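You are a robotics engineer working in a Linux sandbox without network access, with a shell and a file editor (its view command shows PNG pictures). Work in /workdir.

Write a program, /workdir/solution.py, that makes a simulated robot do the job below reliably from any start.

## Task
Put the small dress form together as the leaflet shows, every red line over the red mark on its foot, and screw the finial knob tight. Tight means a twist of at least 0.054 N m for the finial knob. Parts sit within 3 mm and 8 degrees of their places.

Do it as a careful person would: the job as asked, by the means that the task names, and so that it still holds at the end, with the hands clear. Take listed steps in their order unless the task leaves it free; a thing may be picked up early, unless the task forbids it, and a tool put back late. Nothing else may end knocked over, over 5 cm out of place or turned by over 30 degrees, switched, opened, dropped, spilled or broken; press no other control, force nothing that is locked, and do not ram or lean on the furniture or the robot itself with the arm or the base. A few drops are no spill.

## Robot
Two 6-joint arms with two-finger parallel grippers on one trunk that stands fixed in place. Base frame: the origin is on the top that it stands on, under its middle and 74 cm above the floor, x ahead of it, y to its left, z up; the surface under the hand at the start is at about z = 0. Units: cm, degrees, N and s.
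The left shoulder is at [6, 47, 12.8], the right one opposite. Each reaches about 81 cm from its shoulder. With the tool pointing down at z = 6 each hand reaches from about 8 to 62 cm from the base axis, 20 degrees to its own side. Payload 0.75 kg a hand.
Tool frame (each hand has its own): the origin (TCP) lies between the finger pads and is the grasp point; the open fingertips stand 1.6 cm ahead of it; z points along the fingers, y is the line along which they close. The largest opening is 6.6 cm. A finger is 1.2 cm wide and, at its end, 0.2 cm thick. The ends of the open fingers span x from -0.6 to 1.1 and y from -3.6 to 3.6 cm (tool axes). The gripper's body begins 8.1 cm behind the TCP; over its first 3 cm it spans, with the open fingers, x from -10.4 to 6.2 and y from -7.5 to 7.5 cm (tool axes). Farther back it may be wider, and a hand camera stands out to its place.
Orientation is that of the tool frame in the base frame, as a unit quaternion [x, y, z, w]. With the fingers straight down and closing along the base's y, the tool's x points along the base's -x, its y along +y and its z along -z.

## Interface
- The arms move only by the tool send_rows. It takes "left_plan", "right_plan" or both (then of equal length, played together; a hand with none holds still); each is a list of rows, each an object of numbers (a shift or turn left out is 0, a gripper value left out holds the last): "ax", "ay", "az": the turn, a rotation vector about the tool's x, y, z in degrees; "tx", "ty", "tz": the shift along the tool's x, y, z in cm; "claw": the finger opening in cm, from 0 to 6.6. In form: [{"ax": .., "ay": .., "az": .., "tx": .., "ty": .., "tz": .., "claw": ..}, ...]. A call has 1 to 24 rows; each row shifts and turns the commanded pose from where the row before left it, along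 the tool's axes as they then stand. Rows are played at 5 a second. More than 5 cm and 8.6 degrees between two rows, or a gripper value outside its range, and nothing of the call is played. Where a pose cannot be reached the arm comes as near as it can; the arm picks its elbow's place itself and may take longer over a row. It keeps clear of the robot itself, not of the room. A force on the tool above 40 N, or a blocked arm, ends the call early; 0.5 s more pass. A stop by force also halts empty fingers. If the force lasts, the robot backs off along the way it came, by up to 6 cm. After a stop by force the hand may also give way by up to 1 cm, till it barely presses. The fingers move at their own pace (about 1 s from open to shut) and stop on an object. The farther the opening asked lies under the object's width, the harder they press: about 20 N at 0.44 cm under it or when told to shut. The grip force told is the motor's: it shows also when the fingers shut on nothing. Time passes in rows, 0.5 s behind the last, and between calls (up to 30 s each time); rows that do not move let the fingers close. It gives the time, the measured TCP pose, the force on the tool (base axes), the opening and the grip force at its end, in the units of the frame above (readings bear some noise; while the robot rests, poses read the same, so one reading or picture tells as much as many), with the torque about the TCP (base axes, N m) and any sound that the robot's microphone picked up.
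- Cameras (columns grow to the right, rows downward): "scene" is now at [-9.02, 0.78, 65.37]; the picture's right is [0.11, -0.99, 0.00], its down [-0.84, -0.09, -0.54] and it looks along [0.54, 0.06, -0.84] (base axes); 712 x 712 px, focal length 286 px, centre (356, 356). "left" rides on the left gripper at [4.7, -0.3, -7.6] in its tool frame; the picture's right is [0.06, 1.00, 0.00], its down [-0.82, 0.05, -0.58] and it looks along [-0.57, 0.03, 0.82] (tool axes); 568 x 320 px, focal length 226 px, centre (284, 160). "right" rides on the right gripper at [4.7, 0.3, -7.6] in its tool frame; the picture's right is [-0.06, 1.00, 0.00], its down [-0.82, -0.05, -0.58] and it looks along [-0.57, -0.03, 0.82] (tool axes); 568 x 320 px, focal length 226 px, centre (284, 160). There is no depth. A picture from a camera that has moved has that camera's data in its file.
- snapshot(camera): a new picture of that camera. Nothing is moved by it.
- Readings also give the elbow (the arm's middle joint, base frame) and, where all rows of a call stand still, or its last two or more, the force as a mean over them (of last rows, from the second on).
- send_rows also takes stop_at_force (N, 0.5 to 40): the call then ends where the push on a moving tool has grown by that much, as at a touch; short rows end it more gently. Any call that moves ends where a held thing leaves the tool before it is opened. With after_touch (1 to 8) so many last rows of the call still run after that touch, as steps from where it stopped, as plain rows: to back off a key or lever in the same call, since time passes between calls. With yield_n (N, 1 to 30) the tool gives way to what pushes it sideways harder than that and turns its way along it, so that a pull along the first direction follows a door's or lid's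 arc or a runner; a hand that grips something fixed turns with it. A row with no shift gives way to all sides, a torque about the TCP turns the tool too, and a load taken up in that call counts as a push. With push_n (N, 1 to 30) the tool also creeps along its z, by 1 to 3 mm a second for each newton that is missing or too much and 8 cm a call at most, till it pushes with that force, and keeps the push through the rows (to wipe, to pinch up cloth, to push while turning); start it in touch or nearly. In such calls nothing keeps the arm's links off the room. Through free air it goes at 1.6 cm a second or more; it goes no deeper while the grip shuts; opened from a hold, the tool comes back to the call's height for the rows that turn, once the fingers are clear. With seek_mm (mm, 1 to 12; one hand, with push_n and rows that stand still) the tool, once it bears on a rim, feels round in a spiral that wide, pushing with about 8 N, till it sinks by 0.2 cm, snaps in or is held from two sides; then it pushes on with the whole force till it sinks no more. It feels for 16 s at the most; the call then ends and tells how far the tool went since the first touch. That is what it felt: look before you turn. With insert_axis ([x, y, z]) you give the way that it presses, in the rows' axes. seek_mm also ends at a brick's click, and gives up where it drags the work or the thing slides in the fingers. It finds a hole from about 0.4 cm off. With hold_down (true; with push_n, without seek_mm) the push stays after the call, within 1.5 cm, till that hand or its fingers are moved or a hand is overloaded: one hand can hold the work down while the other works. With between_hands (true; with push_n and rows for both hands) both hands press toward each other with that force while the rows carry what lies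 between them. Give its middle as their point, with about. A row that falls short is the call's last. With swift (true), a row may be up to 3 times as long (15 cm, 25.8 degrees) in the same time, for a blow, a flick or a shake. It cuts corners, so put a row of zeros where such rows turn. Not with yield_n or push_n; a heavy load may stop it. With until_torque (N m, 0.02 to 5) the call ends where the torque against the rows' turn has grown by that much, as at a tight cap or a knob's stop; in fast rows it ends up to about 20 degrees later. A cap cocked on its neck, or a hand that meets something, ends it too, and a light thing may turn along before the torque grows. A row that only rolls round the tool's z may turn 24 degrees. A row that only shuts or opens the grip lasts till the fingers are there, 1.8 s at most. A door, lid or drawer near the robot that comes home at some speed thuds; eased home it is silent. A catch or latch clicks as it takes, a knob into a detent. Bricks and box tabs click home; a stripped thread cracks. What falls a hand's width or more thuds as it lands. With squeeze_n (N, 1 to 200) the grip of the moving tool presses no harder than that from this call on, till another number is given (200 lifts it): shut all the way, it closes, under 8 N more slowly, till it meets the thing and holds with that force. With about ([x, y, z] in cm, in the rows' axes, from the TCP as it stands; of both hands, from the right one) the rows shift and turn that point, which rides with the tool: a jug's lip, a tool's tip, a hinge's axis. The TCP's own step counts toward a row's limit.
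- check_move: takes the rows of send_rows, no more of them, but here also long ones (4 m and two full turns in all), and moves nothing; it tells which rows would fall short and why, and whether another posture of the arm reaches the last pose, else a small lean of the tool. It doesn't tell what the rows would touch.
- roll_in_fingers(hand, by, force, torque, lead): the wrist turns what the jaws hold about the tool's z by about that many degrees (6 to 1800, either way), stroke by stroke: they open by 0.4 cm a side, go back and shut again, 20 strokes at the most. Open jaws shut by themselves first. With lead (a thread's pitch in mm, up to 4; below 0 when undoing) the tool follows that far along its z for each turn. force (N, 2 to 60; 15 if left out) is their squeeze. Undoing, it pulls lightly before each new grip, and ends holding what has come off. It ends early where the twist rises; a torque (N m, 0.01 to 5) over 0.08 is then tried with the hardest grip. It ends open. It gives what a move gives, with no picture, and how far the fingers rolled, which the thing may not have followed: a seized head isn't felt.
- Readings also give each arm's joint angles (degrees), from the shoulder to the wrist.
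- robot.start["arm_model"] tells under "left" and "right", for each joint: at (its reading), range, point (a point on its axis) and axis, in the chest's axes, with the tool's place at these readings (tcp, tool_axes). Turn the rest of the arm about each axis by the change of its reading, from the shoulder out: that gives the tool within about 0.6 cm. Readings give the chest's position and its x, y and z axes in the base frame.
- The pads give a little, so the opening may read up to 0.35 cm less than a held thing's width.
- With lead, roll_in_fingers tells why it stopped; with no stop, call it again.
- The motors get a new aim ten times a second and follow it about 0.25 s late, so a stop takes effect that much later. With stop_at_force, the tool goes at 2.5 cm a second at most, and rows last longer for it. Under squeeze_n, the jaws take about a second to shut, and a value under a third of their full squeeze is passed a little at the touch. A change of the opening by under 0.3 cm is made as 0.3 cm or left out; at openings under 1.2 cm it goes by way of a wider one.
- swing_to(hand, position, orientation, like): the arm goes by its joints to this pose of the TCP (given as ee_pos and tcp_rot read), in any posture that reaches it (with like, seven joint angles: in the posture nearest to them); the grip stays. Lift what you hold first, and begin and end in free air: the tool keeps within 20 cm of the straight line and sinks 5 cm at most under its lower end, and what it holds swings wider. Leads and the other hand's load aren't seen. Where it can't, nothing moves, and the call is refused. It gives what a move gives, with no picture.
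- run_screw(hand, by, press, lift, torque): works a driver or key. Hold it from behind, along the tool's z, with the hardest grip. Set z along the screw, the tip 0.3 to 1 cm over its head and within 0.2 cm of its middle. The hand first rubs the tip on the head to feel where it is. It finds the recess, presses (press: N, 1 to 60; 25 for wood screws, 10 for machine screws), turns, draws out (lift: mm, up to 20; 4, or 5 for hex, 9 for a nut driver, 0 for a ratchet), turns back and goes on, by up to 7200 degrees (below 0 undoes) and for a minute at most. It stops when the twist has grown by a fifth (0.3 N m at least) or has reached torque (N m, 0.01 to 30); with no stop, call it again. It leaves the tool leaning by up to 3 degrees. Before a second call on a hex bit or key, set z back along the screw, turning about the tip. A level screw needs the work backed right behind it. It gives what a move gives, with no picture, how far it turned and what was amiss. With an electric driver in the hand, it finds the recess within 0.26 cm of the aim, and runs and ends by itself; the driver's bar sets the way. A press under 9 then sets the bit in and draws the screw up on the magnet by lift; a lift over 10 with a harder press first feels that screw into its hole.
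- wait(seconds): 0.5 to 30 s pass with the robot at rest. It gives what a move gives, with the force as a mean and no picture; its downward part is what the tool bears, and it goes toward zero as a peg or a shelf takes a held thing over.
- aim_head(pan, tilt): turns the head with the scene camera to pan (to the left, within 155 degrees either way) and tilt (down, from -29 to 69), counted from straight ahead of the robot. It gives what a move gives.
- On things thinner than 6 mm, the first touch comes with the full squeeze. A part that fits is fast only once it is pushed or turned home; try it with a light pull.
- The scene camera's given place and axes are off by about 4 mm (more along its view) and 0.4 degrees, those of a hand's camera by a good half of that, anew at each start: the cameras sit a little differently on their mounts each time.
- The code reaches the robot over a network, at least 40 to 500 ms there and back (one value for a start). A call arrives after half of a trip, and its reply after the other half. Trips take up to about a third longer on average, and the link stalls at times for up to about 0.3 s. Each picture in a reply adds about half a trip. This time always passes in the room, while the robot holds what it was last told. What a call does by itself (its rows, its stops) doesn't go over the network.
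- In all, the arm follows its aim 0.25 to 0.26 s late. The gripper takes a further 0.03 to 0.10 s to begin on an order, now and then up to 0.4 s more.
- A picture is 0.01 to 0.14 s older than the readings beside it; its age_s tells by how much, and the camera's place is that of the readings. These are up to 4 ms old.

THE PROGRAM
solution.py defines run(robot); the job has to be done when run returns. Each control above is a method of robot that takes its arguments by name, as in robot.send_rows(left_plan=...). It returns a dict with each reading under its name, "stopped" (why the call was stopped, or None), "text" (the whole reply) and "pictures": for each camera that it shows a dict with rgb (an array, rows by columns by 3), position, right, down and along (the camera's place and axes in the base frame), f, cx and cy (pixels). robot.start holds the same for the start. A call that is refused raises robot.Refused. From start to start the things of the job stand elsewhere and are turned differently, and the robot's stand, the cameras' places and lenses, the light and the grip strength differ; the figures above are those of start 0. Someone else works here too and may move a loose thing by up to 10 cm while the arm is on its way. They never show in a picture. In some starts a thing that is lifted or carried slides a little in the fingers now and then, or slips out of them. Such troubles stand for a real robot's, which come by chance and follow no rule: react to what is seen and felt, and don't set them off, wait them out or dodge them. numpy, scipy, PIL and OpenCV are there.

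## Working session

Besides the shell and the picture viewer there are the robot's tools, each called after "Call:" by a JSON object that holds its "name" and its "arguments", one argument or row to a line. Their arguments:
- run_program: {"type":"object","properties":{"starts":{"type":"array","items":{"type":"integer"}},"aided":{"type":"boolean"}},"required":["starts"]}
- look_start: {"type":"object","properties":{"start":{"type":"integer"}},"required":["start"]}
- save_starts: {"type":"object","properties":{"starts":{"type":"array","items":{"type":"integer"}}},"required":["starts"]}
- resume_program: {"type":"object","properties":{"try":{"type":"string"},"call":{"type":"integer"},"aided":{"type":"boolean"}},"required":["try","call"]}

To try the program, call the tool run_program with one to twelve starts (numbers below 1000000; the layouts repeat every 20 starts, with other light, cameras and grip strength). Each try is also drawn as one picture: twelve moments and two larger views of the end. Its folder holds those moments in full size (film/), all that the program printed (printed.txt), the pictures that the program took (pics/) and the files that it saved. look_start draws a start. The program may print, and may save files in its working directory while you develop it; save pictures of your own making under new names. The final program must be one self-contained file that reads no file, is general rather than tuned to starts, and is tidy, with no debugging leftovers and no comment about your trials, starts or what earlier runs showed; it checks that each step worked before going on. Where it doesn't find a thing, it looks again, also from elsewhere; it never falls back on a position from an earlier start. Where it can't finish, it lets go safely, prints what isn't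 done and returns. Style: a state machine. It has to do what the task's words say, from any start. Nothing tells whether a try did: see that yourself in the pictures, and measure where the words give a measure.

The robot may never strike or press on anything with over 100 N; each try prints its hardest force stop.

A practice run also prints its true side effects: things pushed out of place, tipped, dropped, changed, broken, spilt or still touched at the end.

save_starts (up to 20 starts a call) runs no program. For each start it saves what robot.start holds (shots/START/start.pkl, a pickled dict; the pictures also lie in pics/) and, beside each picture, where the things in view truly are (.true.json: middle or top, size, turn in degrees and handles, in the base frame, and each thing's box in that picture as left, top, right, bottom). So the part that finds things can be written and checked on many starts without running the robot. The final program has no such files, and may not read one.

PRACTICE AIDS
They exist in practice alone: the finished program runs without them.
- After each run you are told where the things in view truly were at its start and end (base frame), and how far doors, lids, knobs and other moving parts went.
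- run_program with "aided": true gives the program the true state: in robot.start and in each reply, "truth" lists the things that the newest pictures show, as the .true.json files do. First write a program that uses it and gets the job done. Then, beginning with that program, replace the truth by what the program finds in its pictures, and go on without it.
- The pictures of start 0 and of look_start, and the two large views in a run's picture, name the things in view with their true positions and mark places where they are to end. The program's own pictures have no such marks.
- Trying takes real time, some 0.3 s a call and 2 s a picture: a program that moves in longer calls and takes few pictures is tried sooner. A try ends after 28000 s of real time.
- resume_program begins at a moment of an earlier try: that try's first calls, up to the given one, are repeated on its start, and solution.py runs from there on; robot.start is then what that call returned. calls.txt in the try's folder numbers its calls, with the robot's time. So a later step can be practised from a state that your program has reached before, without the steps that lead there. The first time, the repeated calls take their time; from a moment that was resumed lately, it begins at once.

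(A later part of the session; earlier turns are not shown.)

```bash
cd /workdir; cat src/m_job.py | head -520
```

```text
# ----------------------------------------------------------------------------
# The job
# ----------------------------------------------------------------------------

ON_BOARD = spread((0.3, 0.3, 0.02), (0.2, 0.2, 4))
SEATED = spread((0.03, 0.03, 0.02), (0.2, 0.2, 2.5))
SLID = spread((0.15, 0.03, 0.15), (1.0, 4.0, 2.0))
PEG_PLAY = 3.9  # degrees by which a part can turn on its peg, either way
TWIST = 0.13  # N m beyond free running: 0.054 is asked, and the reading includes the wrist's friction
THREAD_LEAD = 0.1
STROKE = 160  # the wrist turns the knob from minus this angle to plus it
LIGHT_SQUEEZE = 8  # N; the fingers then slip round the knob before its thread is strained
SECTIONS = ("hip", "waist", "bust", "shoulder")
MOST_SETBACKS = 8  # on the way to any one part's place
MOST_SEARCHES = 8
MOST_STROKES = 12
HEAD_AIMS = ((0, 55), (12, 48), (-12, 62))
SWEEP_SPOTS = [(x, y, 1) for x in (-12, -32, 12, 32) for y in (16, -10)]  # in the board's frame


class State(Enum):
    WAKE, SURVEY, SWEEP, EXAMINE, CHECK_FORM, CHOOSE, REACH, GRASP, SLIDE, SET_DOWN, READ_SOCKET, ALIGN, \
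        INSERT, RELEASE, SCREW, TIGHTEN, INSPECT, STRAIGHTEN, RECOVER, LEAVE, DONE = range(21)


class Job:
    """Each state is a method that gives the next state. Trouble in any of them leads to RECOVER."""

    def __init__(self, robot):
        self.rig = Rig(robot)
        self.belief = self.rig.belief
        self.builder = self.site = self.move = None
        self.awake = self.form_in_doubt = self.straight = False
        self.setbacks = self.searches = self.sweeps = self.tries = self.strokes = self.straightenings = 0
        self.free_twists = []

    def run(self):
        state = State.WAKE
        while state is not State.DONE:
            state = self.step(state)
        self.report()

    def step(self, state):
        try:
            return getattr(self, state.name.lower())()
        except Trouble as trouble:
            print(f"{state.name}: {trouble}")
            return State.RECOVER

    def report(self):
        undone = [name for name in ORDER if name not in self.rig.built]
        if undone:
            print("Not done: these parts are not fitted or not tight:", ", ".join(undone))
        elif not self.straight:
            print("Not done: the red lines were not seen to stand over the foot's mark.")
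        else:
            print("Done: the form is put together and its knob is tight.")

    # Getting about

    def go(self, arm, goal, speed=3.5):
        """Goes over the loose parts, and down only once they are seen where they were."""
        rig = self.rig
        if norm((tool_at(arm.side, goal) - tool_at(arm.side, arm.joints))[:2, 3]) > 5:
            over = rig.raised(arm, goal)
            for stop in (rig.raised(arm, arm.joints), over):
                if abs(stop - arm.joints).max() > 0.5:
                    arm.travel(stop, speed)
            if over is goal:
                return
            self.watch(arm)
        arm.travel(goal, speed)

    def watch(self, arm):
        rig, known = self.rig, set(self.rig.found)
        unseen = rig.check_places(rig.look("scene"), rig.loose) - set(rig.built)
        if any(norm((self.belief.place(name) - arm.tool)[:2, 3]) < 20 for name in unseen):
            rig.check_places(rig.look(arm.side), unseen)
        if known - rig.found:
            raise Trouble(f"the {min(known - rig.found)} is not where it was")

    def park(self, *arms):
        for arm in arms:
            if abs(arm.joints - PARKED[arm.side]).max() > 3:
                self.go(arm, PARKED[arm.side])
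            if not arm.held and arm.opening < FULL_OPENING - 0.3:
                arm.claw(FULL_OPENING)

    def look_from_above(self, target, cost=None):
        """A picture of target by the nearer free hand, which keeps over the loose parts."""
        rig = self.rig
        for arm in sorted(rig.arms.values(), key=lambda arm: norm(SHOULDERS[arm.side] - target)):
            parked = PARKED[rig.other(arm).side]
            viewpoint = None if arm.held else rig.viewpoint(arm, target, (40, 50, 60), (23, 26, 29), cost, parked,
                                                            rig.safe_height() - 0.5)
            if viewpoint is not None:
                self.park(rig.other(arm))
                self.go(arm, viewpoint)
                return rig.look(arm.side)
        return None

    def looks_round(self, name, count):
        """Pictures of a part from different sides; a section is seen on its broad side first."""
        place, used = self.belief.place(name), []

        def cost(azimuth):
            aside = abs(wrap(azimuth - bearing(place[:3, 1]), 180)) * (name in SECTIONS)
            return aside / 25 + sum(3 * (abs(wrap(azimuth - other)) < 55) for other in used)

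        for _ in range(count):
            view = self.look_from_above(carry(place, KIT[name].middle), cost)
            if view is None:
                return
            used.append(bearing(self.belief.place(view.camera)[:3, 2]))
            yield view

    def beside_joint(self, name, tool):
        """Where the other hand can watch a part go on the form, with the builder's tool at this pose."""
        rig, part = self.rig, KIT[name]
        joint = carry(seat_of(rig, name), UP * (part.sink + part.mouth))
        closing, past_finger = bearing(tool[:3, 1]), 40 * (part.pinches[0].sides == ROUND)
        viewpoint = rig.viewpoint(rig.other(self.builder), joint, (14, 24, 34), (16, 19, 22), lambda azimuth:
                                  abs(abs(wrap(azimuth - closing, 180)) - past_finger) / 40,
                                  self.builder.joints_to(tool))
        if viewpoint is None:
            raise Trouble("the other hand finds no view of the form")
        return viewpoint

    def stand_over_form(self):
        """Brings the builder's empty hand over the knob, and the other hand to watch it."""
        arm = self.builder
        top = carry(self.belief.place("knob"), UP * (KIT["knob"].shape.height + 2 + FINGERTIP[2]))
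        if norm(arm.tool[:3, 3] - top) > 7:
            tool = shift(*top) @ pointing(bearing(top - SHOULDERS[arm.side]), 0)
            viewpoint = self.beside_joint("knob", tool @ shift(z=4))
            self.park(self.rig.other(arm))
            self.go(arm, arm.joints_to(tool))
            self.go(self.rig.other(arm), viewpoint)

    # Handling

    def holding(self, target):
        """The tool's pose at which the held part is at target."""
        return target @ inverse(self.belief.values[self.move.name])

    def astray(self, name):
        """A part's step from its seat, in its carrier's frame."""
        part = KIT[name]
        return offset(self.belief.place(name, part.carrier), shift(z=part.seat))

    def jostled(self, degrees=1):
        """Allows for the form's having shifted within its play."""
        self.belief.loosen("foot", spread((0.03, 0.03, 0), (0, 0, 0.5)))
        for name in self.rig.built[1:]:
            self.belief.loosen(name, spread((0.015, 0.015, 0), (0, 0, degrees)))

    def measure_joint(self, view):
        """Measures the moved part and the top of the form; tells whether both were seen."""
        seen = [self.rig.measure(view, name, 0.4) for name in (self.move.name, *self.rig.built[:-3:-1])]
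        return seen[0] and any(seen[1:])

    def look_at_joint(self, arm):
        return self.measure_joint(self.rig.look(arm.side))

    def fitted(self, name):
        self.rig.built.append(name)
        self.setbacks = 0

    def in_hand(self, slid=SLID):
        """Measures the carried part anew; tells whether it is seen between the fingers."""
        arm = self.move.arm
        self.belief.loosen(arm.held, slid)
        return self.rig.measure(self.rig.look(arm.side), arm.held, 0.4)

    def let_go(self, parent, place, doubt):
        arm, name = self.move.arm, self.move.name
        arm.claw(self.move.pinch.width + FINGER_ROOM)
        arm.held = None
        self.belief.reset(name, place, doubt, parent)
        arm.straight(arm.tool @ shift(z=-BACK_OFF))

    # States: finding the things

    def wake(self):
        rig = self.rig
        for arm in rig.arms.values():
            measured = rig.measure_fingers(arm.side)
            arm.drive(arm.paced(np.linspace(arm.joints, PARKED[arm.side], 30), 3.5))
            if not measured:
                rig.measure_fingers(arm.side)
        board_seen = False
        for pan, tilt in HEAD_AIMS:
            rig.call("aim_head", pan=pan, tilt=tilt)
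            view = rig.look("scene")
            board_seen = rig.find_board(view)
            if board_seen and rig.find_leaflet(view):
                break
        if not board_seen:
            raise Trouble("the work board is not seen")
        for arm in rig.arms.values():
            for inward in (0, 12, 24):
                if arm.side not in rig.aligned:
                    if inward:
                        arm.travel(PARKED[arm.side] + (inward * np.sign(PARKED[arm.side][0]), 0, 0, 0, 10, 0))
                    rig.look(arm.side)
        if len(rig.aligned) < 2:
            raise Trouble("a hand's camera does not make out the board's grid")
        self.awake = True
        return State.SURVEY

    def survey(self):
        """Looks for the missing parts with the head, the arms out of the way."""
        rig = self.rig
        self.searches += 1
        if self.searches > MOST_SEARCHES:
            print("SURVEY: not found:", ", ".join(rig.missing))
            return State.LEAVE
        self.park(*rig.arms.values())
        view = rig.look("scene")
        rig.check_places(view, rig.loose)
        if rig.missing and (self.searches % 3 == 0 or not rig.sight(view)):
            return State.SWEEP
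        return State.CHOOSE

    def sweep(self):
        """Looks for the missing parts with the hands, over one piece of the table after another."""
        for _ in SWEEP_SPOTS:
            self.sweeps += 1
            view = self.look_from_above(carry(self.belief.place("board"), SWEEP_SPOTS[self.sweeps % len(SWEEP_SPOTS)]))
            if view and self.rig.sight(view):
                return State.CHOOSE
        self.searches += 2
        return State.SURVEY

    def examine(self):
        """Looks closely at a part that was seen from afar: which it is, how it lies, where its front is."""
        rig, belief = self.rig, self.belief
        name = max(rig.rough, key=lambda name: belief.place(name)[1, 3])
        best = 0.5
        for count, view in enumerate(self.looks_round(name, 3)):
            middle = carry(belief.place(name, "board"), KIT[name].middle)
            matches = Search(rig, view, rig.found - {name}).close_up({name, *rig.rough, *rig.missing}, middle)
            if not matches:
                break
            match = matches[0]
            lead = match.rating - max((other.rating for other in matches if match.differs(other)), default=0)
            clearness = match.fit.share(*SURFACE_KINDS) + min(lead, 0.3) - 0.1
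            if clearness > best:
                best = clearness
                if match.name != name:
                    if match.name in rig.rough:
                        rig.note(name, belief.values[match.name], spread(1, 9))
                    else:
                        rig.forget(name)
                name = match.name
                rig.note(name, match.start, match.doubt)
                rig.take_in(view, name, match.fit)
                if lead > (0.2 if name in SECTIONS else 0.1) and best > 0.65 and (count or not oddness(match.start)):
                    break
        if best == 0.5:
            rig.blanks.append(carry(belief.place(name, "board"), KIT[name].middle))
            rig.forget(name)
        rig.rough.discard(name)
        return State.CHOOSE

    def check_form(self):
        """After a mishap, finds out how much of the form still stands."""
        rig = self.rig
        standing = [name for name in ORDER[1:] if name in rig.found and self.belief.parents[name] in KIT]
        self.belief.loosen("foot", spread((0.2, 0.2, 0), (0, 0, 2)))
        self.jostled(2)
        for name in reversed(standing):
            if any(rig.measure(view, name, 0.4) for view in self.looks_round(name, 2)):
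                break
            rig.forget(name)
            del rig.built[ORDER.index(name):]
        self.form_in_doubt = False
        return State.CHOOSE

    # States: moving the parts

    def choose(self):
        rig = self.rig
        held = self.move and self.move.arm.held
        if rig.rough and not held:
            return State.EXAMINE
        if rig.missing:
            return State.SURVEY
        self.searches = 0
        if self.form_in_doubt:
            return State.CHECK_FORM
        if held:
            self.tries += 1
            if self.move.fits and self.tries < 5:
                return State.READ_SOCKET if held == "neck" else State.ALIGN
            self.move = plan_set_down(rig, self.move, self.site)
            return State.SET_DOWN
        if rig.built == ORDER:
            return State.INSPECT
        if self.belief.parents["knob"] == "neck":
            self.stand_over_form()
            return State.SCREW
        if not rig.built:
            if self.site is None:
                self.builder, self.site = choose_site(rig)
            for name in ORDER[1:]:
                if crowds(rig, name, self.site[None, :3, 3])[0]:
                    self.move = plan_move(rig, name, self.builder, self.site, clear_only=True)
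                    return State.REACH
            away = offset(self.belief.place("foot"), self.site)
            if norm(away[:3]) > 1.2 or norm(away[3:]) > 20:
                self.move = plan_slide(rig, self.builder, self.site)
                return State.REACH
            self.fitted("foot")
        self.move = plan_move(rig, ORDER[len(rig.built)], self.builder, self.site)
        return State.REACH

    def reach(self):
        rig, arm, name = self.rig, self.move.arm, self.move.name
        self.park(rig.other(arm))
        arm.claw(self.move.pinch.width + FINGER_ROOM)
        self.go(arm, arm.joints_to(self.belief.place(name) @ self.move.grip @ shift(z=-BACK_OFF)))
        self.belief.loosen(name, spread((0.1, 0.1, 0), (0, 0, 1)))
        if not rig.measure(rig.look(arm.side), name):
            rig.forget(name)
            raise Trouble(f"the {name} is not where it was")
        return State.GRASP

    def grasp(self):
        rig, belief, move = self.rig, self.belief, self.move
        arm, name = move.arm, move.name
        near = belief.place(name) @ move.grip @ shift(z=-1.4)
        arm.straight(near)
        arm.settle(near, (0.15, 0.3, 1.5))
        if not rig.measure(rig.look(arm.side), name, 0.4):
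            rig.forget(name)
            raise Trouble(f"the {name} is not between the fingers")
        tool = belief.place(name) @ move.grip
        arm.straight(tool)
        arm.settle(tool, (0.1, 0.1, 1.0), tries=4)
        arm.claw(0)
        if abs(arm.opening - move.pinch.width) > 0.4:
            rig.forget(name)
            raise Trouble(f"the fingers did not shut on the {name}")
        belief.attach(name, arm.side)
        arm.held, self.tries = name, 0
        belief.loosen(name, spread((0.03, 0.15, 0.03), (1, 0.5, 2)))
        held = belief.values[name]
        centred = shift(y=-carry(held, UP * move.pinch.height)[1]) @ held
        belief.insist(name, arm.side, centred, spread((9, 0.04, 9), 90))
        if name == "foot":
            return State.SLIDE
        arm.straight(shift(z=3) @ arm.tool)
        if move.fits:
            self.relabel(inverse(seat_of(rig, name)) @ move.target)
        if not self.in_hand(SLID / 4):
            raise Trouble(f"the {name} has not come up with the hand")
        if not move.fits:
            return State.SET_DOWN
        return State.READ_SOCKET if name == "neck" else State.ALIGN

    def relabel(self, variant):
        """Turns the held part's frame so that it goes on its seat as it would have as that variant."""
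        self.belief.values[self.move.name] = self.belief.values[self.move.name] @ turn(2, -yaw_of(variant))

    def set_down(self):
        arm, target = self.move.arm, self.move.target
        self.go(arm, arm.joints_to(self.holding(shift(z=2) @ target)), 2.5)
        if not self.in_hand() and not self.in_hand(9 * SLID) and not self.tries:
            raise Trouble(f"the {arm.held} has slid in the fingers")
        near = self.holding(shift(z=0.6) @ target)
        arm.straight(near)
        arm.settle(near, (0.3, 0.12, 1.5))
        arm.straight(self.holding(shift(z=-0.05) @ target), learn=False)
        return self.leave_on_board()

    def slide(self):
        arm = self.move.arm
        goal = self.holding(shift(z=0.15) @ self.move.target)
        arm.straight(goal, 0.8, learn=False)
        arm.straight(shift(*-arm.miss(goal)[:2]) @ goal, 0.8, learn=False)
        arm.drive([arm.joints], learn=False)
        return self.leave_on_board()

    def leave_on_board(self):
        rig, arm, name, target = self.rig, self.move.arm, self.move.name, self.move.target
        place = self.belief.place(name)
        place[2, 3] = target[2, 3]
        if tilt_of(target) < 1:
            place = levelled(place)
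        self.let_go("board", inverse(self.belief.place("board")) @ place, ON_BOARD)
        if not rig.measure(rig.look(arm.side), name):
            rig.forget(name)
            raise Trouble(f"the {name} has not stayed where it was put")
        return State.CHOOSE

    def read_socket(self):
        """Shows the neck's underside to the other hand's camera, for the turn of its socket."""
        rig, belief, arm = self.rig, self.belief, self.move.arm
        eye = rig.other(arm)
        for x, y, z, tilt in itertools.product((26, 34), (0, 8), (24, 30), (55, 45)):
            spot = np.array([x, y * np.sign(SHOULDERS[arm.side][1]), z])
            facing = bearing(SHOULDERS[eye.side] - spot)
            joints = arm.joints_to(shift(*spot) @ pointing(facing, tilt) @ shift(*-FINGERTIP))
            if joint_margin(joints) < 2 or rig.clearance(arm, joints) < TRAVEL_MARGIN:
                continue
            viewpoint = rig.viewpoint(eye, spot, (0, 8, 16), (15, 17), lambda azimuth:
                                      abs(wrap(azimuth - facing - 180)) / 20, joints)
            if viewpoint is not None:
                break
        else:
            raise Trouble("the neck cannot be shown to the other hand")
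        self.go(arm, joints, 2.5)
        self.go(eye, viewpoint)
        self.in_hand()
        view = rig.look(eye.side)
        held, shape = belief.values["neck"], KIT["neck"].shape
        expected, covariance = belief.expect("neck", view.camera)
        covariance += np.pad(36 * np.outer(expected[:3, 2], expected[:3, 2]), (3, 0))
        fits = [view.fit(shape, expected @ turn(2, angle), covariance) for angle in range(0, 90, 10)]
        fit = max(fits, key=lambda fit: fit.share(CREASE) if fit else 0)
        if fit is None or fit.share(CREASE) < 0.5:
            raise Trouble("the neck's socket cannot be made out")
        belief.values["neck"] = held @ turn(2, yaw_of(inverse(expected) @ fit.pose))
        belief.loosen("neck", spread(0, (0, 0, 10)))
        rig.take_in(view, "neck", fit)
        seat = seat_of(rig, "neck")
        sight = unit((seat[:3, 3] - SHOULDERS[eye.side]) * (1, 1, 0))

        def cost(variant):
            tool = self.holding(seat @ variant)
            return 4 / max(joint_margin(arm.joints_to(tool)), 0.1) - abs(tool[:3, 1] @ sight)

        self.relabel(min((turn(2, 90 * k) for k in range(4)), key=cost))
        self.park(eye)
        return State.ALIGN

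    def hover(self, gap):
        name = self.move.name
        return self.holding(seat_of(self.rig, name) @ shift(z=KIT[name].sink + gap))

    def backwards(self, view, name):
        """Whether a section's red line is on the other side than it was taken to be."""
        expected, covariance = self.belief.expect(name, view.camera)
        fits = [view.fit(KIT[name].shape, expected @ turn(2, angle), covariance + spread(0.1, 1)) for angle in (0, 180)]
        front, back = (fit.red_mark if fit else 0 for fit in fits)
        return back > front + 0.12

    def align(self):
        rig, belief, arm, name = self.rig, self.belief, self.move.arm, self.move.name
        part, eye = KIT[name], rig.other(arm)
        viewpoint = self.beside_joint(name, self.hover(0.5))
        self.go(arm, arm.joints_to(self.hover(HOVER + part.mouth)), 2.5)
        self.go(eye, viewpoint)
        belief.loosen(name, SLID)
        self.look_at_joint(arm)
        view = rig.look(eye.side)
        if name in SECTIONS and self.backwards(view, name):
            self.relabel(turn(2, 180))
            self.move.fits = False
            raise Trouble(f"the {name} is held back to front")
        if not self.measure_joint(view):
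            raise Trouble(f"the {name} and the form are not seen as expected")
        arm.straight(self.hover(0.5))
        mouth = carry(belief.values[name], UP * part.mouth)
        for _ in range(4):
            arm.settle(self.hover(0.35), (0.07, 0.2, 0.9), mouth, tries=4)
            self.look_at_joint(arm)
            self.look_at_joint(eye)
            mouth = carry(belief.values[name], UP * part.mouth)
            miss = arm.miss(self.hover(0.35), mouth)
            if norm(miss[:2]) < 0.09 and abs(miss[2]) < 0.3 and norm(miss[3:]) < 1.3:
                break
        return State.INSERT

    def insert(self):
        arm, name = self.move.arm, self.move.name
        part, eye = KIT[name], self.rig.other(arm)
        mouth = carry(self.belief.values[name], UP * part.mouth)
        for depth in (0.35, 0.7, part.sink - 0.05):
            arm.straight(self.hover(-depth), 0.4, learn=False)
            if arm.miss(self.hover(-depth), mouth)[2] > 0.25:
                break
        self.belief.loosen(name, SLID)
        self.jostled()
        self.look_at_joint(eye)
        if self.astray(name)[2] > part.sink - (0.2 if name == "knob" else 0.5):
            arm.straight(self.hover(0.6), learn=False)
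            self.tries += 1
            if self.tries > 1:
                raise Trouble(f"the {name} does not go on")
            return State.ALIGN
        return State.SCREW if name == "knob" else State.RELEASE

    def release(self):
        rig, arm, name = self.rig, self.move.arm, self.move.name
        part = KIT[name]
        self.let_go(part.carrier, shift(z=part.seat), SEATED + spread((0, 0, 0.3), 1))
        self.jostled()
        self.look_at_joint(arm)
        seen = self.look_at_joint(rig.other(arm))
        astray = self.astray(name)
        if not seen or abs(astray[:3]).max() > 0.15 or abs(astray[3:5]).max() > 2:
            raise Trouble(f"the {name} is not seated")
        self.belief.insist(name, part.carrier, shift(z=part.seat), SEATED)
        self.fitted(name)
        return State.CHOOSE

    # States: the knob and the red lines

    def take_round(self, name, height, angle, squeeze):
        """Takes a part of the form from above, with the wrist's axis on the form's."""
        arm, eye = self.builder, self.rig.other(self.builder)
        arm.roll(angle, 23)
        self.look_at_joint(eye)
        self.look_at_joint(arm)
        tips = UP * FINGERTIP[2]
        tool = shift(*carry(self.belief.place(name), UP * height)) @ pointing(bearing(arm.tool[:3, 1]) - 90, 0)
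        tool = tool @ shift(*-tips)
        if norm(arm.miss(tool, tips)[:3]) > 1:
```

```bash
cd /workdir; sed -n 520,700p src/m_job.py
```

```text
        if norm(arm.miss(tool, tips)[:3]) > 1:
            arm.straight(tool)
        arm.settle(tool, (0.1, 0.15, 1.2), tips, tries=4)
        arm.claw(0, squeeze)

    def take_knob(self, angle, squeeze):
        arm, pinch = self.builder, KIT["knob"].pinches[0]
        self.take_round("knob", pinch.height - pinch.depth + 0.05, angle, squeeze)
        if abs(arm.opening - pinch.width) > 0.25:
            raise Trouble("the fingers did not shut on the knob")

    def free_knob(self):
        arm = self.builder
        arm.claw(KIT["knob"].pinches[0].width + FINGER_ROOM)
        self.belief.loosen("knob", spread((0.01, 0.01, 0.03), (0.3, 0.3, 0)))
        self.jostled(2)

    def extra_twist(self):
        """By how much the wrist's twist at rest is over that of the running knob."""
        arm = self.builder
        return np.mean([arm.roll(arm.command[5], 1) for _ in range(4)]) - np.mean(self.free_twists or [0.03])

    def screw(self):
        """One stroke of running the knob down its stud."""
        arm, belief = self.builder, self.belief
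        self.strokes += 1
        if self.strokes > MOST_STROKES:
            self.strokes -= 2
            raise Trouble("the knob does not get tight")
        if arm.held:
            self.strokes = 0
            belief.reset("knob", shift(z=belief.place("knob", "neck")[2, 3]), spread((0.03, 0.03, 0.08), 1), "neck")
            arm.held = None
            arm.roll(min(arm.joints[5] + 60, STROKE), 10)
        else:
            self.take_knob(-STROKE, LIGHT_SQUEEZE)
            while arm.command[5] < STROKE - 1:
                near = self.astray("knob")[2] < 0.2
                step = min(40 if near else 107, STROKE - arm.command[5])
                twist = arm.roll(arm.command[5] + step, 8 if near else 18)
                belief.values["knob"] = shift(z=-THREAD_LEAD * step / 360) @ belief.values["knob"]
                if twist > np.mean(self.free_twists or [0.03]) + 0.04 and self.extra_twist() > 0.04:
                    return State.TIGHTEN
                self.free_twists.append(twist)
        self.free_knob()
        return State.SCREW

    def tighten(self):
        arm = self.builder
        for squeeze in (18, 24, 30):
            self.free_knob()
            self.take_knob(min(arm.command[5], STROKE - 48), squeeze)
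            for _ in range(12):
                twist = arm.roll(arm.command[5] + 4, 1)
                if twist > TWIST and self.extra_twist() > TWIST:
                    self.free_knob()
                    self.fitted("knob")
                    return State.INSPECT
        return State.SCREW

    def twisted(self, name):
        """By how many degrees a part of the form is turned from the foot's mark."""
        return wrap(yaw_of(self.belief.place(name, "foot")), 360 / KIT[name].symmetry)

    def look_over(self, arm):
        """Measures the form from the foot up; gives the parts that were seen."""
        view = self.rig.look(arm.side)
        return {name for name in self.rig.built if self.rig.measure(view, name, 0.4)}

    def inspect(self):
        rig, eye = self.rig, self.rig.other(self.builder)
        front = bearing(self.belief.place("foot")[:3, 1])
        viewpoint = rig.viewpoint(eye, carry(self.belief.place("waist"), UP), (24, 34, 14), (23, 26, 20),
                                  lambda azimuth: abs(wrap(azimuth - front, 180)) / 40)
        if viewpoint is None:
            raise Trouble("the other hand finds no view of the form")
        self.go(eye, viewpoint)
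        self.jostled(2)
        if not self.look_over(eye) >= set(SECTIONS):
            raise Trouble("the form is not seen as expected")
        worst = max(abs(self.twisted(name)) for name in ("hem cage", *SECTIONS))
        self.straight = worst < 7.5
        if worst > PEG_PLAY + 1 and self.straightenings < 3:
            return State.STRAIGHTEN
        return State.LEAVE

    def straighten(self):
        """Turns the shoulders to and fro, so that each section below is drawn over the foot's mark."""
        arm, eye, belief = self.builder, self.rig.other(self.builder), self.belief
        self.straightenings += 1
        self.straight = False
        self.stand_over_form()
        arm.claw(FULL_OPENING)
        across = bearing(arm.tool[:3, 1]) - bearing(belief.place("shoulder")[:3, 1])
        self.take_round("shoulder", 0.6, 15 + wrap(arm.joints[5] + across - 15, 180), 12)
        if abs(arm.opening - 4.8) > 0.4:
            raise Trouble("the fingers did not shut on the shoulders")
        for k, name in enumerate(SECTIONS[1:], 2):
            for _ in range(3):
                wanted = -self.twisted(name)
                if abs(wanted) < 1.5:
                    break
                steps = {upper: np.sign(wanted) * PEG_PLAY - self.astray(upper)[5] for upper in SECTIONS[k:]}
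                steps[name] = wanted
                arm.roll(arm.command[5] - sum(steps.values()), 3)
                for upper, step in steps.items():
                    belief.values[upper] = belief.values[upper] @ turn(2, step)
                self.jostled(3)
                self.look_over(eye)
        arm.claw(FULL_OPENING)
        arm.straight(shift(z=5.5) @ arm.tool)
        return State.INSPECT

    # States: mishaps and the end

    def withdraw(self, arm):
        """Takes a hand back from where it works. It keeps only what it carries."""
        if arm.held and (arm.held == "foot" or arm.opening < self.move.pinch.width - 0.45):
            self.rig.forget(arm.held)
            arm.held = None
        if not arm.held and arm.opening < FULL_OPENING - 0.3:
            arm.claw(max(arm.opening, 2) + FINGER_ROOM)
        if self.rig.clearance(arm, arm.joints) < TRAVEL_MARGIN:
            tool = shift(z=3) @ arm.tool if arm.held else arm.tool @ shift(z=-BACK_OFF)
            if joint_margin(arm.joints_to(tool)) > -6:
                arm.straight(tool, learn=False)

    def recover(self):
        self.setbacks += 1
        if self.setbacks > MOST_SETBACKS:
            return State.LEAVE if self.setbacks <= MOST_SETBACKS + 3 else State.DONE
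        if not self.awake:
            return State.WAKE
        self.rig.call("wait", seconds=1)
        for arm in self.rig.arms.values():
            self.withdraw(arm)
            if arm.held and not self.in_hand(9 * SLID):
                self.move.fits = False
        self.form_in_doubt = bool(self.rig.built)
        return State.SURVEY

    def leave(self):
        """Puts down what is still carried, and takes both hands clear."""
        self.setbacks = max(self.setbacks, MOST_SETBACKS)
        if self.awake:
            for arm in self.rig.arms.values():
                self.withdraw(arm)
                if arm.held:
                    self.tries += 1
                    self.move = plan_set_down(self.rig, self.move, self.site)
                    self.set_down()
            self.park(*self.rig.arms.values())
        return State.DONE


def run(robot):
    Job(robot).run()
```

```bash
cd /workdir; cat src/h_rig.py
```

```text
# ----------------------------------------------------------------------------
# The robot in its room: readings, looks, free space
# ----------------------------------------------------------------------------

TRAVEL_MARGIN = 1.5
PARKED = {"left": np.array([-15.0, 0, 88, 0, 80, 0]), "right": np.array([15.0, 0, 88, 0, 80, 0])}


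class Rig:
    def __init__(self, robot):
        self.robot, self.belief = robot, Belief()
        self.arms = {side: Arm(self, side) for side in SIDES}
        self.found = set()  # the parts whose places are known
        self.rough = set()  # those of them that have only been seen from afar
        self.blanks = []  # the spots at which a close look has shown no part
        self.built = []  # the parts that are in their places
        self.aligned = set()  # the arms whose cameras have seen the grid
        self.rng = np.random.default_rng(0)
        self.read(robot.start)
        pictures = robot.start["pictures"]
        self.gains = {name: colour_gains(picture["rgb"]) for name, picture in pictures.items()}
        self.mounts = {}
        for side in SIDES:
            told = View(pictures[side], self.gains[side]).told
            self.mounts[side] = inverse(tool_reading(robot.start, side)) @ told
            self.belief.reset(side + " camera", self.mounts[side], spread(0.25, 0.25), side)

    @property
    def missing(self):
        return [name for name in ORDER if name not in self.found]

    @property
    def loose(self):
        return {name for name in self.found if self.belief.parents[name] == "board"}

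    def note(self, name, place, doubt):
        """Takes a part to lie at about this place in the board's frame."""
        self.belief.reset(name, place, doubt, "board")
        self.found.add(name)
        self.rough.add(name)

    def forget(self, name):
        self.found.discard(name)
        self.rough.discard(name)

    def other(self, arm):
        return self.arms[SIDES[arm.side == SIDES[0]]]

    def read(self, reply):
        for side, arm in self.arms.items():
            self.belief.read_joints(side, joints_for(side, tool_reading(reply, side)))
            arm.opening = reply[side + "_width"]

    def call(self, control, **arguments):
        try:
            reply = getattr(self.robot, control)(**arguments)
        except self.robot.Refused as refusal:
            raise Trouble(f"{control} was refused: {refusal}") from refusal
        if "left_ee_pos" in reply:
            self.read(reply)
        return reply

    # Looking

    def snapshot(self, camera):
        view = View(self.call("snapshot", camera=camera)["pictures"][camera], self.gains[camera])
        view.camera = camera + " camera"
        if camera in SIDES:
            self.belief.read_joints(camera, joints_for(camera, view.told @ inverse(self.mounts[camera])))
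        return view

    def cover_hands(self, view):
        height, width = view.covered.shape
        for side, arm in self.arms.items():
            tool = self.belief.place(side, view.camera)
            for sign in (1, -1):
                corners = finger_corners(arm.opening, sign)
                if view.camera == side + " camera":
                    spots = view.project(carry(tool, corners))
                    root = spots[3] + (spots[4] - spots[3]) * (height - spots[3, 1]) / (spots[4, 1] - spots[3, 1])
                    edge = width * (sign > 0)
                    view.cover(np.r_[spots[1:4], [root, (edge, height), (edge, 0.39 * height)]], 2)
                    continue
                knuckle = itertools.product((-2.7, 2.9), sign * (arm.opening / 2 + np.array([0.6, 3.0])), (-5.5, -9))
                points = carry(tool, np.r_[corners, corners[3:] + (0, sign * 0.2, 0), list(knuckle)])
                if (points[:, 2] > 1).all():
                    view.cover(view.project(points), 1)

    def backdrop(self, view):
        """The pixels taken up by the leaflet and the robot."""
        mask = np.zeros_like(view.covered)
        face = np.array([(1.02 * x, 0, z) for x, z in LEAFLET_CORNERS]) - 0.5 * UP
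        stand = [(x, 20, 0) for x in LEAFLET_CORNERS[:2, 0]]
        corners = np.r_[carry(turn(0, -LEAFLET_LEAN), face), stand]
        points = np.concatenate([np.linspace(a, b, 12) for a, b in itertools.combinations(corners, 2)])
        points = carry(self.belief.place("leaflet", view.camera), points)
        if (points[:, 2] > 2).any():
            cv2.fillConvexPoly(mask, cv2.convexHull(view.project(points[points[:, 2] > 2]).astype(np.int32)), 1)
        balls = [(0, 0, z, 7) for z in (0, 5, 10)]
        for side, arm in self.arms.items():
            balls += [(*SHOULDERS[side][:2], z, radius) for z, radius in ((0, 12.5), (6, 9), (12, 8))]
            if view.camera != side + " camera":
                middles, radii = arm.balls(arm.joints)
                balls += list(np.c_[middles, radii + 1.2])
        balls = np.array(balls)
        middles = carry(inverse(self.belief.place(view.camera)), balls[:, :3])
        for middle, radius in zip(middles, balls[:, 3]):
            if middle[2] > radius + 1:
                rim = middle + ring(radius, 0)[::6] @ np.linalg.svd(middle[None])[2][::-1]
                cv2.fillConvexPoly(mask, cv2.convexHull(view.project(rim).astype(np.int32)), 1)
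        return mask > 0

    def look(self, camera):
        """A picture; a hand camera's pose is set right by the board's grid."""
        view = self.snapshot(camera)
        if camera in SIDES:
            self.cover_hands(view)
            if self.read_grid(view):
                self.aligned.add(camera)
        return view

    def read_grid(self, view, least=0.3):
        """Fits the grid; the board's blue outline tells which of its squares is which."""
        expected, covariance = self.belief.expect("board", view.camera)
        fit = view.fit(BOARD, expected, covariance, self.bodies(view))
        if fit is None or fit.support.sum() < 30 or fit.share() < least:
            return False
        rows, columns = 8 * np.argwhere(view.covered[::8, ::8] == 0).T
        blue = blueness(view.tone[rows, columns]) > BLUE

        def unlikeliness(place):
            inside = beyond_board(view.ground(inverse(place), np.c_[columns, rows], BOARD_SIZE[2])) < 0
            step = offset(place, expected)
            return 0.3 * (inside != blue).sum() + 0.5 * step @ np.linalg.solve(covariance, step)

        squares = itertools.product((0, -GRID, GRID), repeat=2)
        place = min((fit.pose @ shift(x, y) for x, y in squares), key=unlikeliness)
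        if norm(offset(place, fit.pose)) > 1:
            fit = view.fit(BOARD, place, covariance / 25, self.bodies(view))
        if fit:
            self.belief.absorb("board", view.camera, fit, spread(0.01, 0.03))
        return fit is not None

    def find_board(self, view):
        blue = cv2.morphologyEx((blueness(view.tone) > BLUE).astype(np.uint8), cv2.MORPH_OPEN, np.ones((3, 3)))
        outlines = cv2.findContours(blue, cv2.RETR_EXTERNAL, cv2.CHAIN_APPROX_NONE)[0]
        if not outlines:
            return False
        outline = view.ground(view.told, max(outlines, key=cv2.contourArea)[:, 0], BOARD_SIZE[2])
        middle, size, angle = cv2.minAreaRect(outline[:, :2].astype(np.float32))
        if abs(np.sort(size)[::-1] - BOARD_SIZE[:2]).max() > 4:
            return False
        yaw = wrap(angle + 90 * (size[0] > size[1]), 180) - 90
        self.belief.reset(view.camera, view.told, spread(0.45, 0.4))
        self.belief.reset("board", shift(*middle) @ turn(2, yaw), spread((0.7, 0.7, 0.01), (0.05, 0.05, 1)))
        return self.read_grid(view, 0.18)

    def find_leaflet(self, view):
        """Looks for it behind the board. If it isn't made out, it is taken to stand right at the edge."""
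        board, back = self.belief.place("board"), inverse(self.belief.place(view.camera))
        edge = board @ shift(y=BOARD_SIZE[1] / 2)
        doubt = axes_of(back) @ spread((1, 1.2, 0.3), (0.5, 0.5, 3)) @ axes_of(back).T
        fits = [view.fit(LEAFLET, back @ edge @ shift(x, y), doubt) for x in range(-15, 16, 3) for y in (1, 3.5, 6, 8.5)]
        fit = max(filter(None, fits), key=lambda fit: fit.share(DARK_LINE, CREASE), default=None)
        seen = fit is not None and fit.share(DARK_LINE, CREASE) > 0.3
        place = levelled(inverse(back) @ fit.pose) if seen else edge
        place[2, 3] = 0
        self.belief.reset("leaflet", place, spread(0.5, 0.5))
        return seen

    def bodies(self, view, but=None):
        return [(KIT[name].shape, self.belief.place(name, view.camera))
                for name in ORDER if name in self.found and name != but]

    def match(self, view, name):
        return view.fit(KIT[name].shape, *self.belief.expect(name, view.camera), self.bodies(view, name))

    def measure(self, view, name, least=0.5):
        """Updates a part's pose from a picture; tells whether it was seen where expected."""
        fit = self.match(view, name)
        if fit is None or fit.share() < least:
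            return False
        self.take_in(view, name, fit)
        return True

    def take_in(self, view, name, fit):
        floor = spread(0.015, 0.2)
        sight = carry(fit.pose, KIT[name].middle)
        floor[:3, :3] += 0.012 ** 2 * np.outer(sight, sight)
        self.belief.absorb(name, view.camera, fit, floor)

    def check_places(self, view, names):
        """Forgets those of these parts that the picture shows to be gone; gives those it can't tell of."""
        search = Search(self, view, self.found - self.loose)
        verdicts = {name: search.standing(name, self.belief.place(name, "board")) for name in names}
        for name in names:
            if verdicts[name] is False:
                self.forget(name)
        return {name for name in names if verdicts[name] is None}

    def sight(self, view):
        """Notes the missing parts that the picture shows; tells whether there are any."""
        sightings = Search(self, view, self.found).sightings(self.missing, self.blanks)
        for sighting in sightings:
            self.note(sighting.name, sighting.place, lying_doubt(sighting.name, sighting.place))
        return bool(sightings)

    def measure_fingers(self, side):
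        view = self.snapshot(side)
        shape = fingers_shape(self.arms[side].opening)
        fit = view.fit(shape, *self.belief.expect(side, view.camera))
        if fit is None or fit.share() < 0.6:
            return False
        self.belief.absorb(side, view.camera, fit, spread(0.03, 0.5))
        return True

    # Free space

    def room_distance(self, points):
        """How far points are from the table, board, leaflet, camera mast and walls."""
        on_board = carry(inverse(self.belief.place("board")), points)
        beyond = abs(on_board - UP * BOARD_SIZE / 2) - BOARD_SIZE / 2
        board = norm(np.maximum(beyond, 0)) + np.minimum(beyond[..., 2], 0)
        x, y, z = np.moveaxis(carry(inverse(self.belief.place("leaflet")), points), -1, 0)
        leaflet = np.maximum.reduce([abs(x) - 21, z - 27, 0.45 * z - 0.89 * y])
        mast = norm(points[..., :2]) - np.where(points[..., 2] < 12, 6.5, 4)
        walls = np.minimum(62 - abs(points[..., 1]), points[..., 0] + 12)
        return np.minimum.reduce([points[..., 2], board, leaflet, mast, walls])

    def distance(self, points, ignore=()):
        """How far points are from the room and from the parts that no hand holds."""
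        gaps = self.room_distance(points)
        for name in self.found - {*(arm.held for arm in self.arms.values()), *ignore}:
            local = carry(inverse(self.belief.place(name)), points)
            near = norm(local) < 16
            gaps[near] = np.minimum(gaps[near], KIT[name].shape.distance(local[near]))
        return gaps

    def clearance(self, arm, joints, opening=None, ignore=(), other_joints=None):
        """The least gap between the arm at each of these joint angles and all else."""
        middles, radii = arm.balls(joints, opening)
        gaps, other = self.distance(middles, ignore), self.other(arm)
        for shoulder in SHOULDERS.values():
            base = np.maximum(norm(middles[..., 10:, :2] - shoulder[:2]) - 10, middles[..., 10:, 2] - 17)
            gaps[..., 10:] = np.minimum(gaps[..., 10:], base)
        theirs, their_radii = other.balls(other.joints if other_joints is None else other_joints)
        apart = cdist(middles.reshape(-1, 3), theirs) - their_radii - 1
        return (np.minimum(gaps, apart.min(1).reshape(gaps.shape)) - radii).min(-1)

    def safe_height(self):
        """Above this no loose part can be met, wherever it has been put."""
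        return 7.8 if "column" in self.built else 10.0

    def raised(self, arm, joints):
        """Joint angles at the safe height over these, or the same where there is no need or room."""
        rise = self.safe_height() - arm.lowest(joints)
        if rise < 0.5:
            return joints
        tool = arm.frames(joints)[-1]
        inward = unit((SHOULDERS[arm.side] - tool[:3, 3]) * (1, 1, 0))
        for back in (0, 2, 4, 7, 10):
            higher = arm.joints_to(shift(*(rise * UP + back * inward)) @ tool)
            if joint_margin(higher) > -2 and abs(higher - joints).max() < 45 and self.clearance(arm, higher) > 0.7:
                return higher
        return joints

    def route(self, arm, goal):
        """Joint angles to stop at on a free way from the arm's place to goal."""
        ends = np.array([arm.joints, goal])
        end_tools = arm.frames(ends)[-1]
        end_gaps = self.clearance(arm, ends)
        floor = min(self.safe_height(), *arm.lowest(ends)) - 1

        def free(joints):
            away = cdist(arm.frames(joints)[-1][:, :3, 3], end_tools[:, :3, 3])
            needed = np.minimum((end_gaps - 0.15 + 0.2 * away).min(1), TRAVEL_MARGIN)
            return (self.clearance(arm, joints) > needed) & (arm.lowest(joints) > floor)

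        def passable(a, b):
            return free(np.linspace(a, b, 3 + int(abs(b - a).max() / 1.5))).all()

        if passable(*ends):
            return ends
        count = 300
        tools = arm.frames(ends[0] + np.clip(self.rng.uniform(-0.4, 1.4, (count, 1)), 0, 1) * (goal - ends[0]))[-1]
        tools[:, :3, 3] += self.rng.normal((0, 0, 1), 1, (count, 3)) * self.rng.uniform(2, 12, (count, 1))
        stops = arm.joints_to(tools)
        stops = stops[joint_margin(stops) > 0]
        stops = np.r_[ends, stops[free(stops)][:80]]
        lengths = cdist(stops, stops) + 8
        lengths[0, 1] = 0
        passed = set()
        for _ in range(250):
            before = dijkstra(lengths, indices=0, return_predecessors=True)[1]
            if before[1] < 0:
                break
            way = [1]
            while way[0]:
                way.insert(0, before[way[0]])
            for leg in zip(way, way[1:]):
                if leg not in passed and not passable(*stops[list(leg)]):
                    lengths[leg] = lengths[leg[::-1]] = 0
                    break
                passed.add(leg)
            else:
                return stops[way]
        raise Trouble(f"no free way for the {arm.side} arm")

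    def viewpoint(self, arm, target, slopes, distances, cost=None, other_joints=None, floor=0):
        """Joint angles from which the arm's camera has a free view of target, or None.

        slopes are the degrees by which it may look down; cost rates the azimuths it looks along.
        """
        mount = self.belief.values[arm.side + " camera"]
        options = np.array(list(itertools.product(np.arange(0, 360, 15.0), slopes, distances)))
        tools = []
        for azimuth, slope, distance in options:
            sight = (turn(2, azimuth) @ turn(1, slope))[:3, 0]
            tool = pointing(azimuth, 62 - slope)
            tools.append(shift(*(target - distance * sight - carry(tool, mount[:3, 3]))) @ tool)
        tools = np.array(tools)
        joints = arm.joints_to(tools)
        costs = abs(joints - arm.joints).max(1) / 100 + abs(joints[:, 3]) / 200
        costs += abs(options[:, 1] - slopes[0]) / 20 + abs(options[:, 2] - distances[0]) / 6
        if cost:
            costs += cost(options[:, 0])
        other = self.other(arm)
        middles, radii = other.balls(other.joints if other_joints is None else other_joints)
        middles, radii = middles[radii > 1.6], radii[radii > 1.6]
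        costs[(joint_margin(joints) < 2) | (arm.lowest(joints) < floor)] = np.inf
        for k in np.argsort(costs)[:np.isfinite(costs).sum()]:
            sight = between(carry(tools[k], mount[:3, 3]), target, 12)
            if (cdist(sight, middles) < radii + 0.5).any() or self.distance(sight[norm(sight - target) > 6]).min() < 0.7:
                continue
            if self.clearance(arm, joints[k], FULL_OPENING, other_joints=other_joints) > TRAVEL_MARGIN:
                return joints[k]
        return None
```

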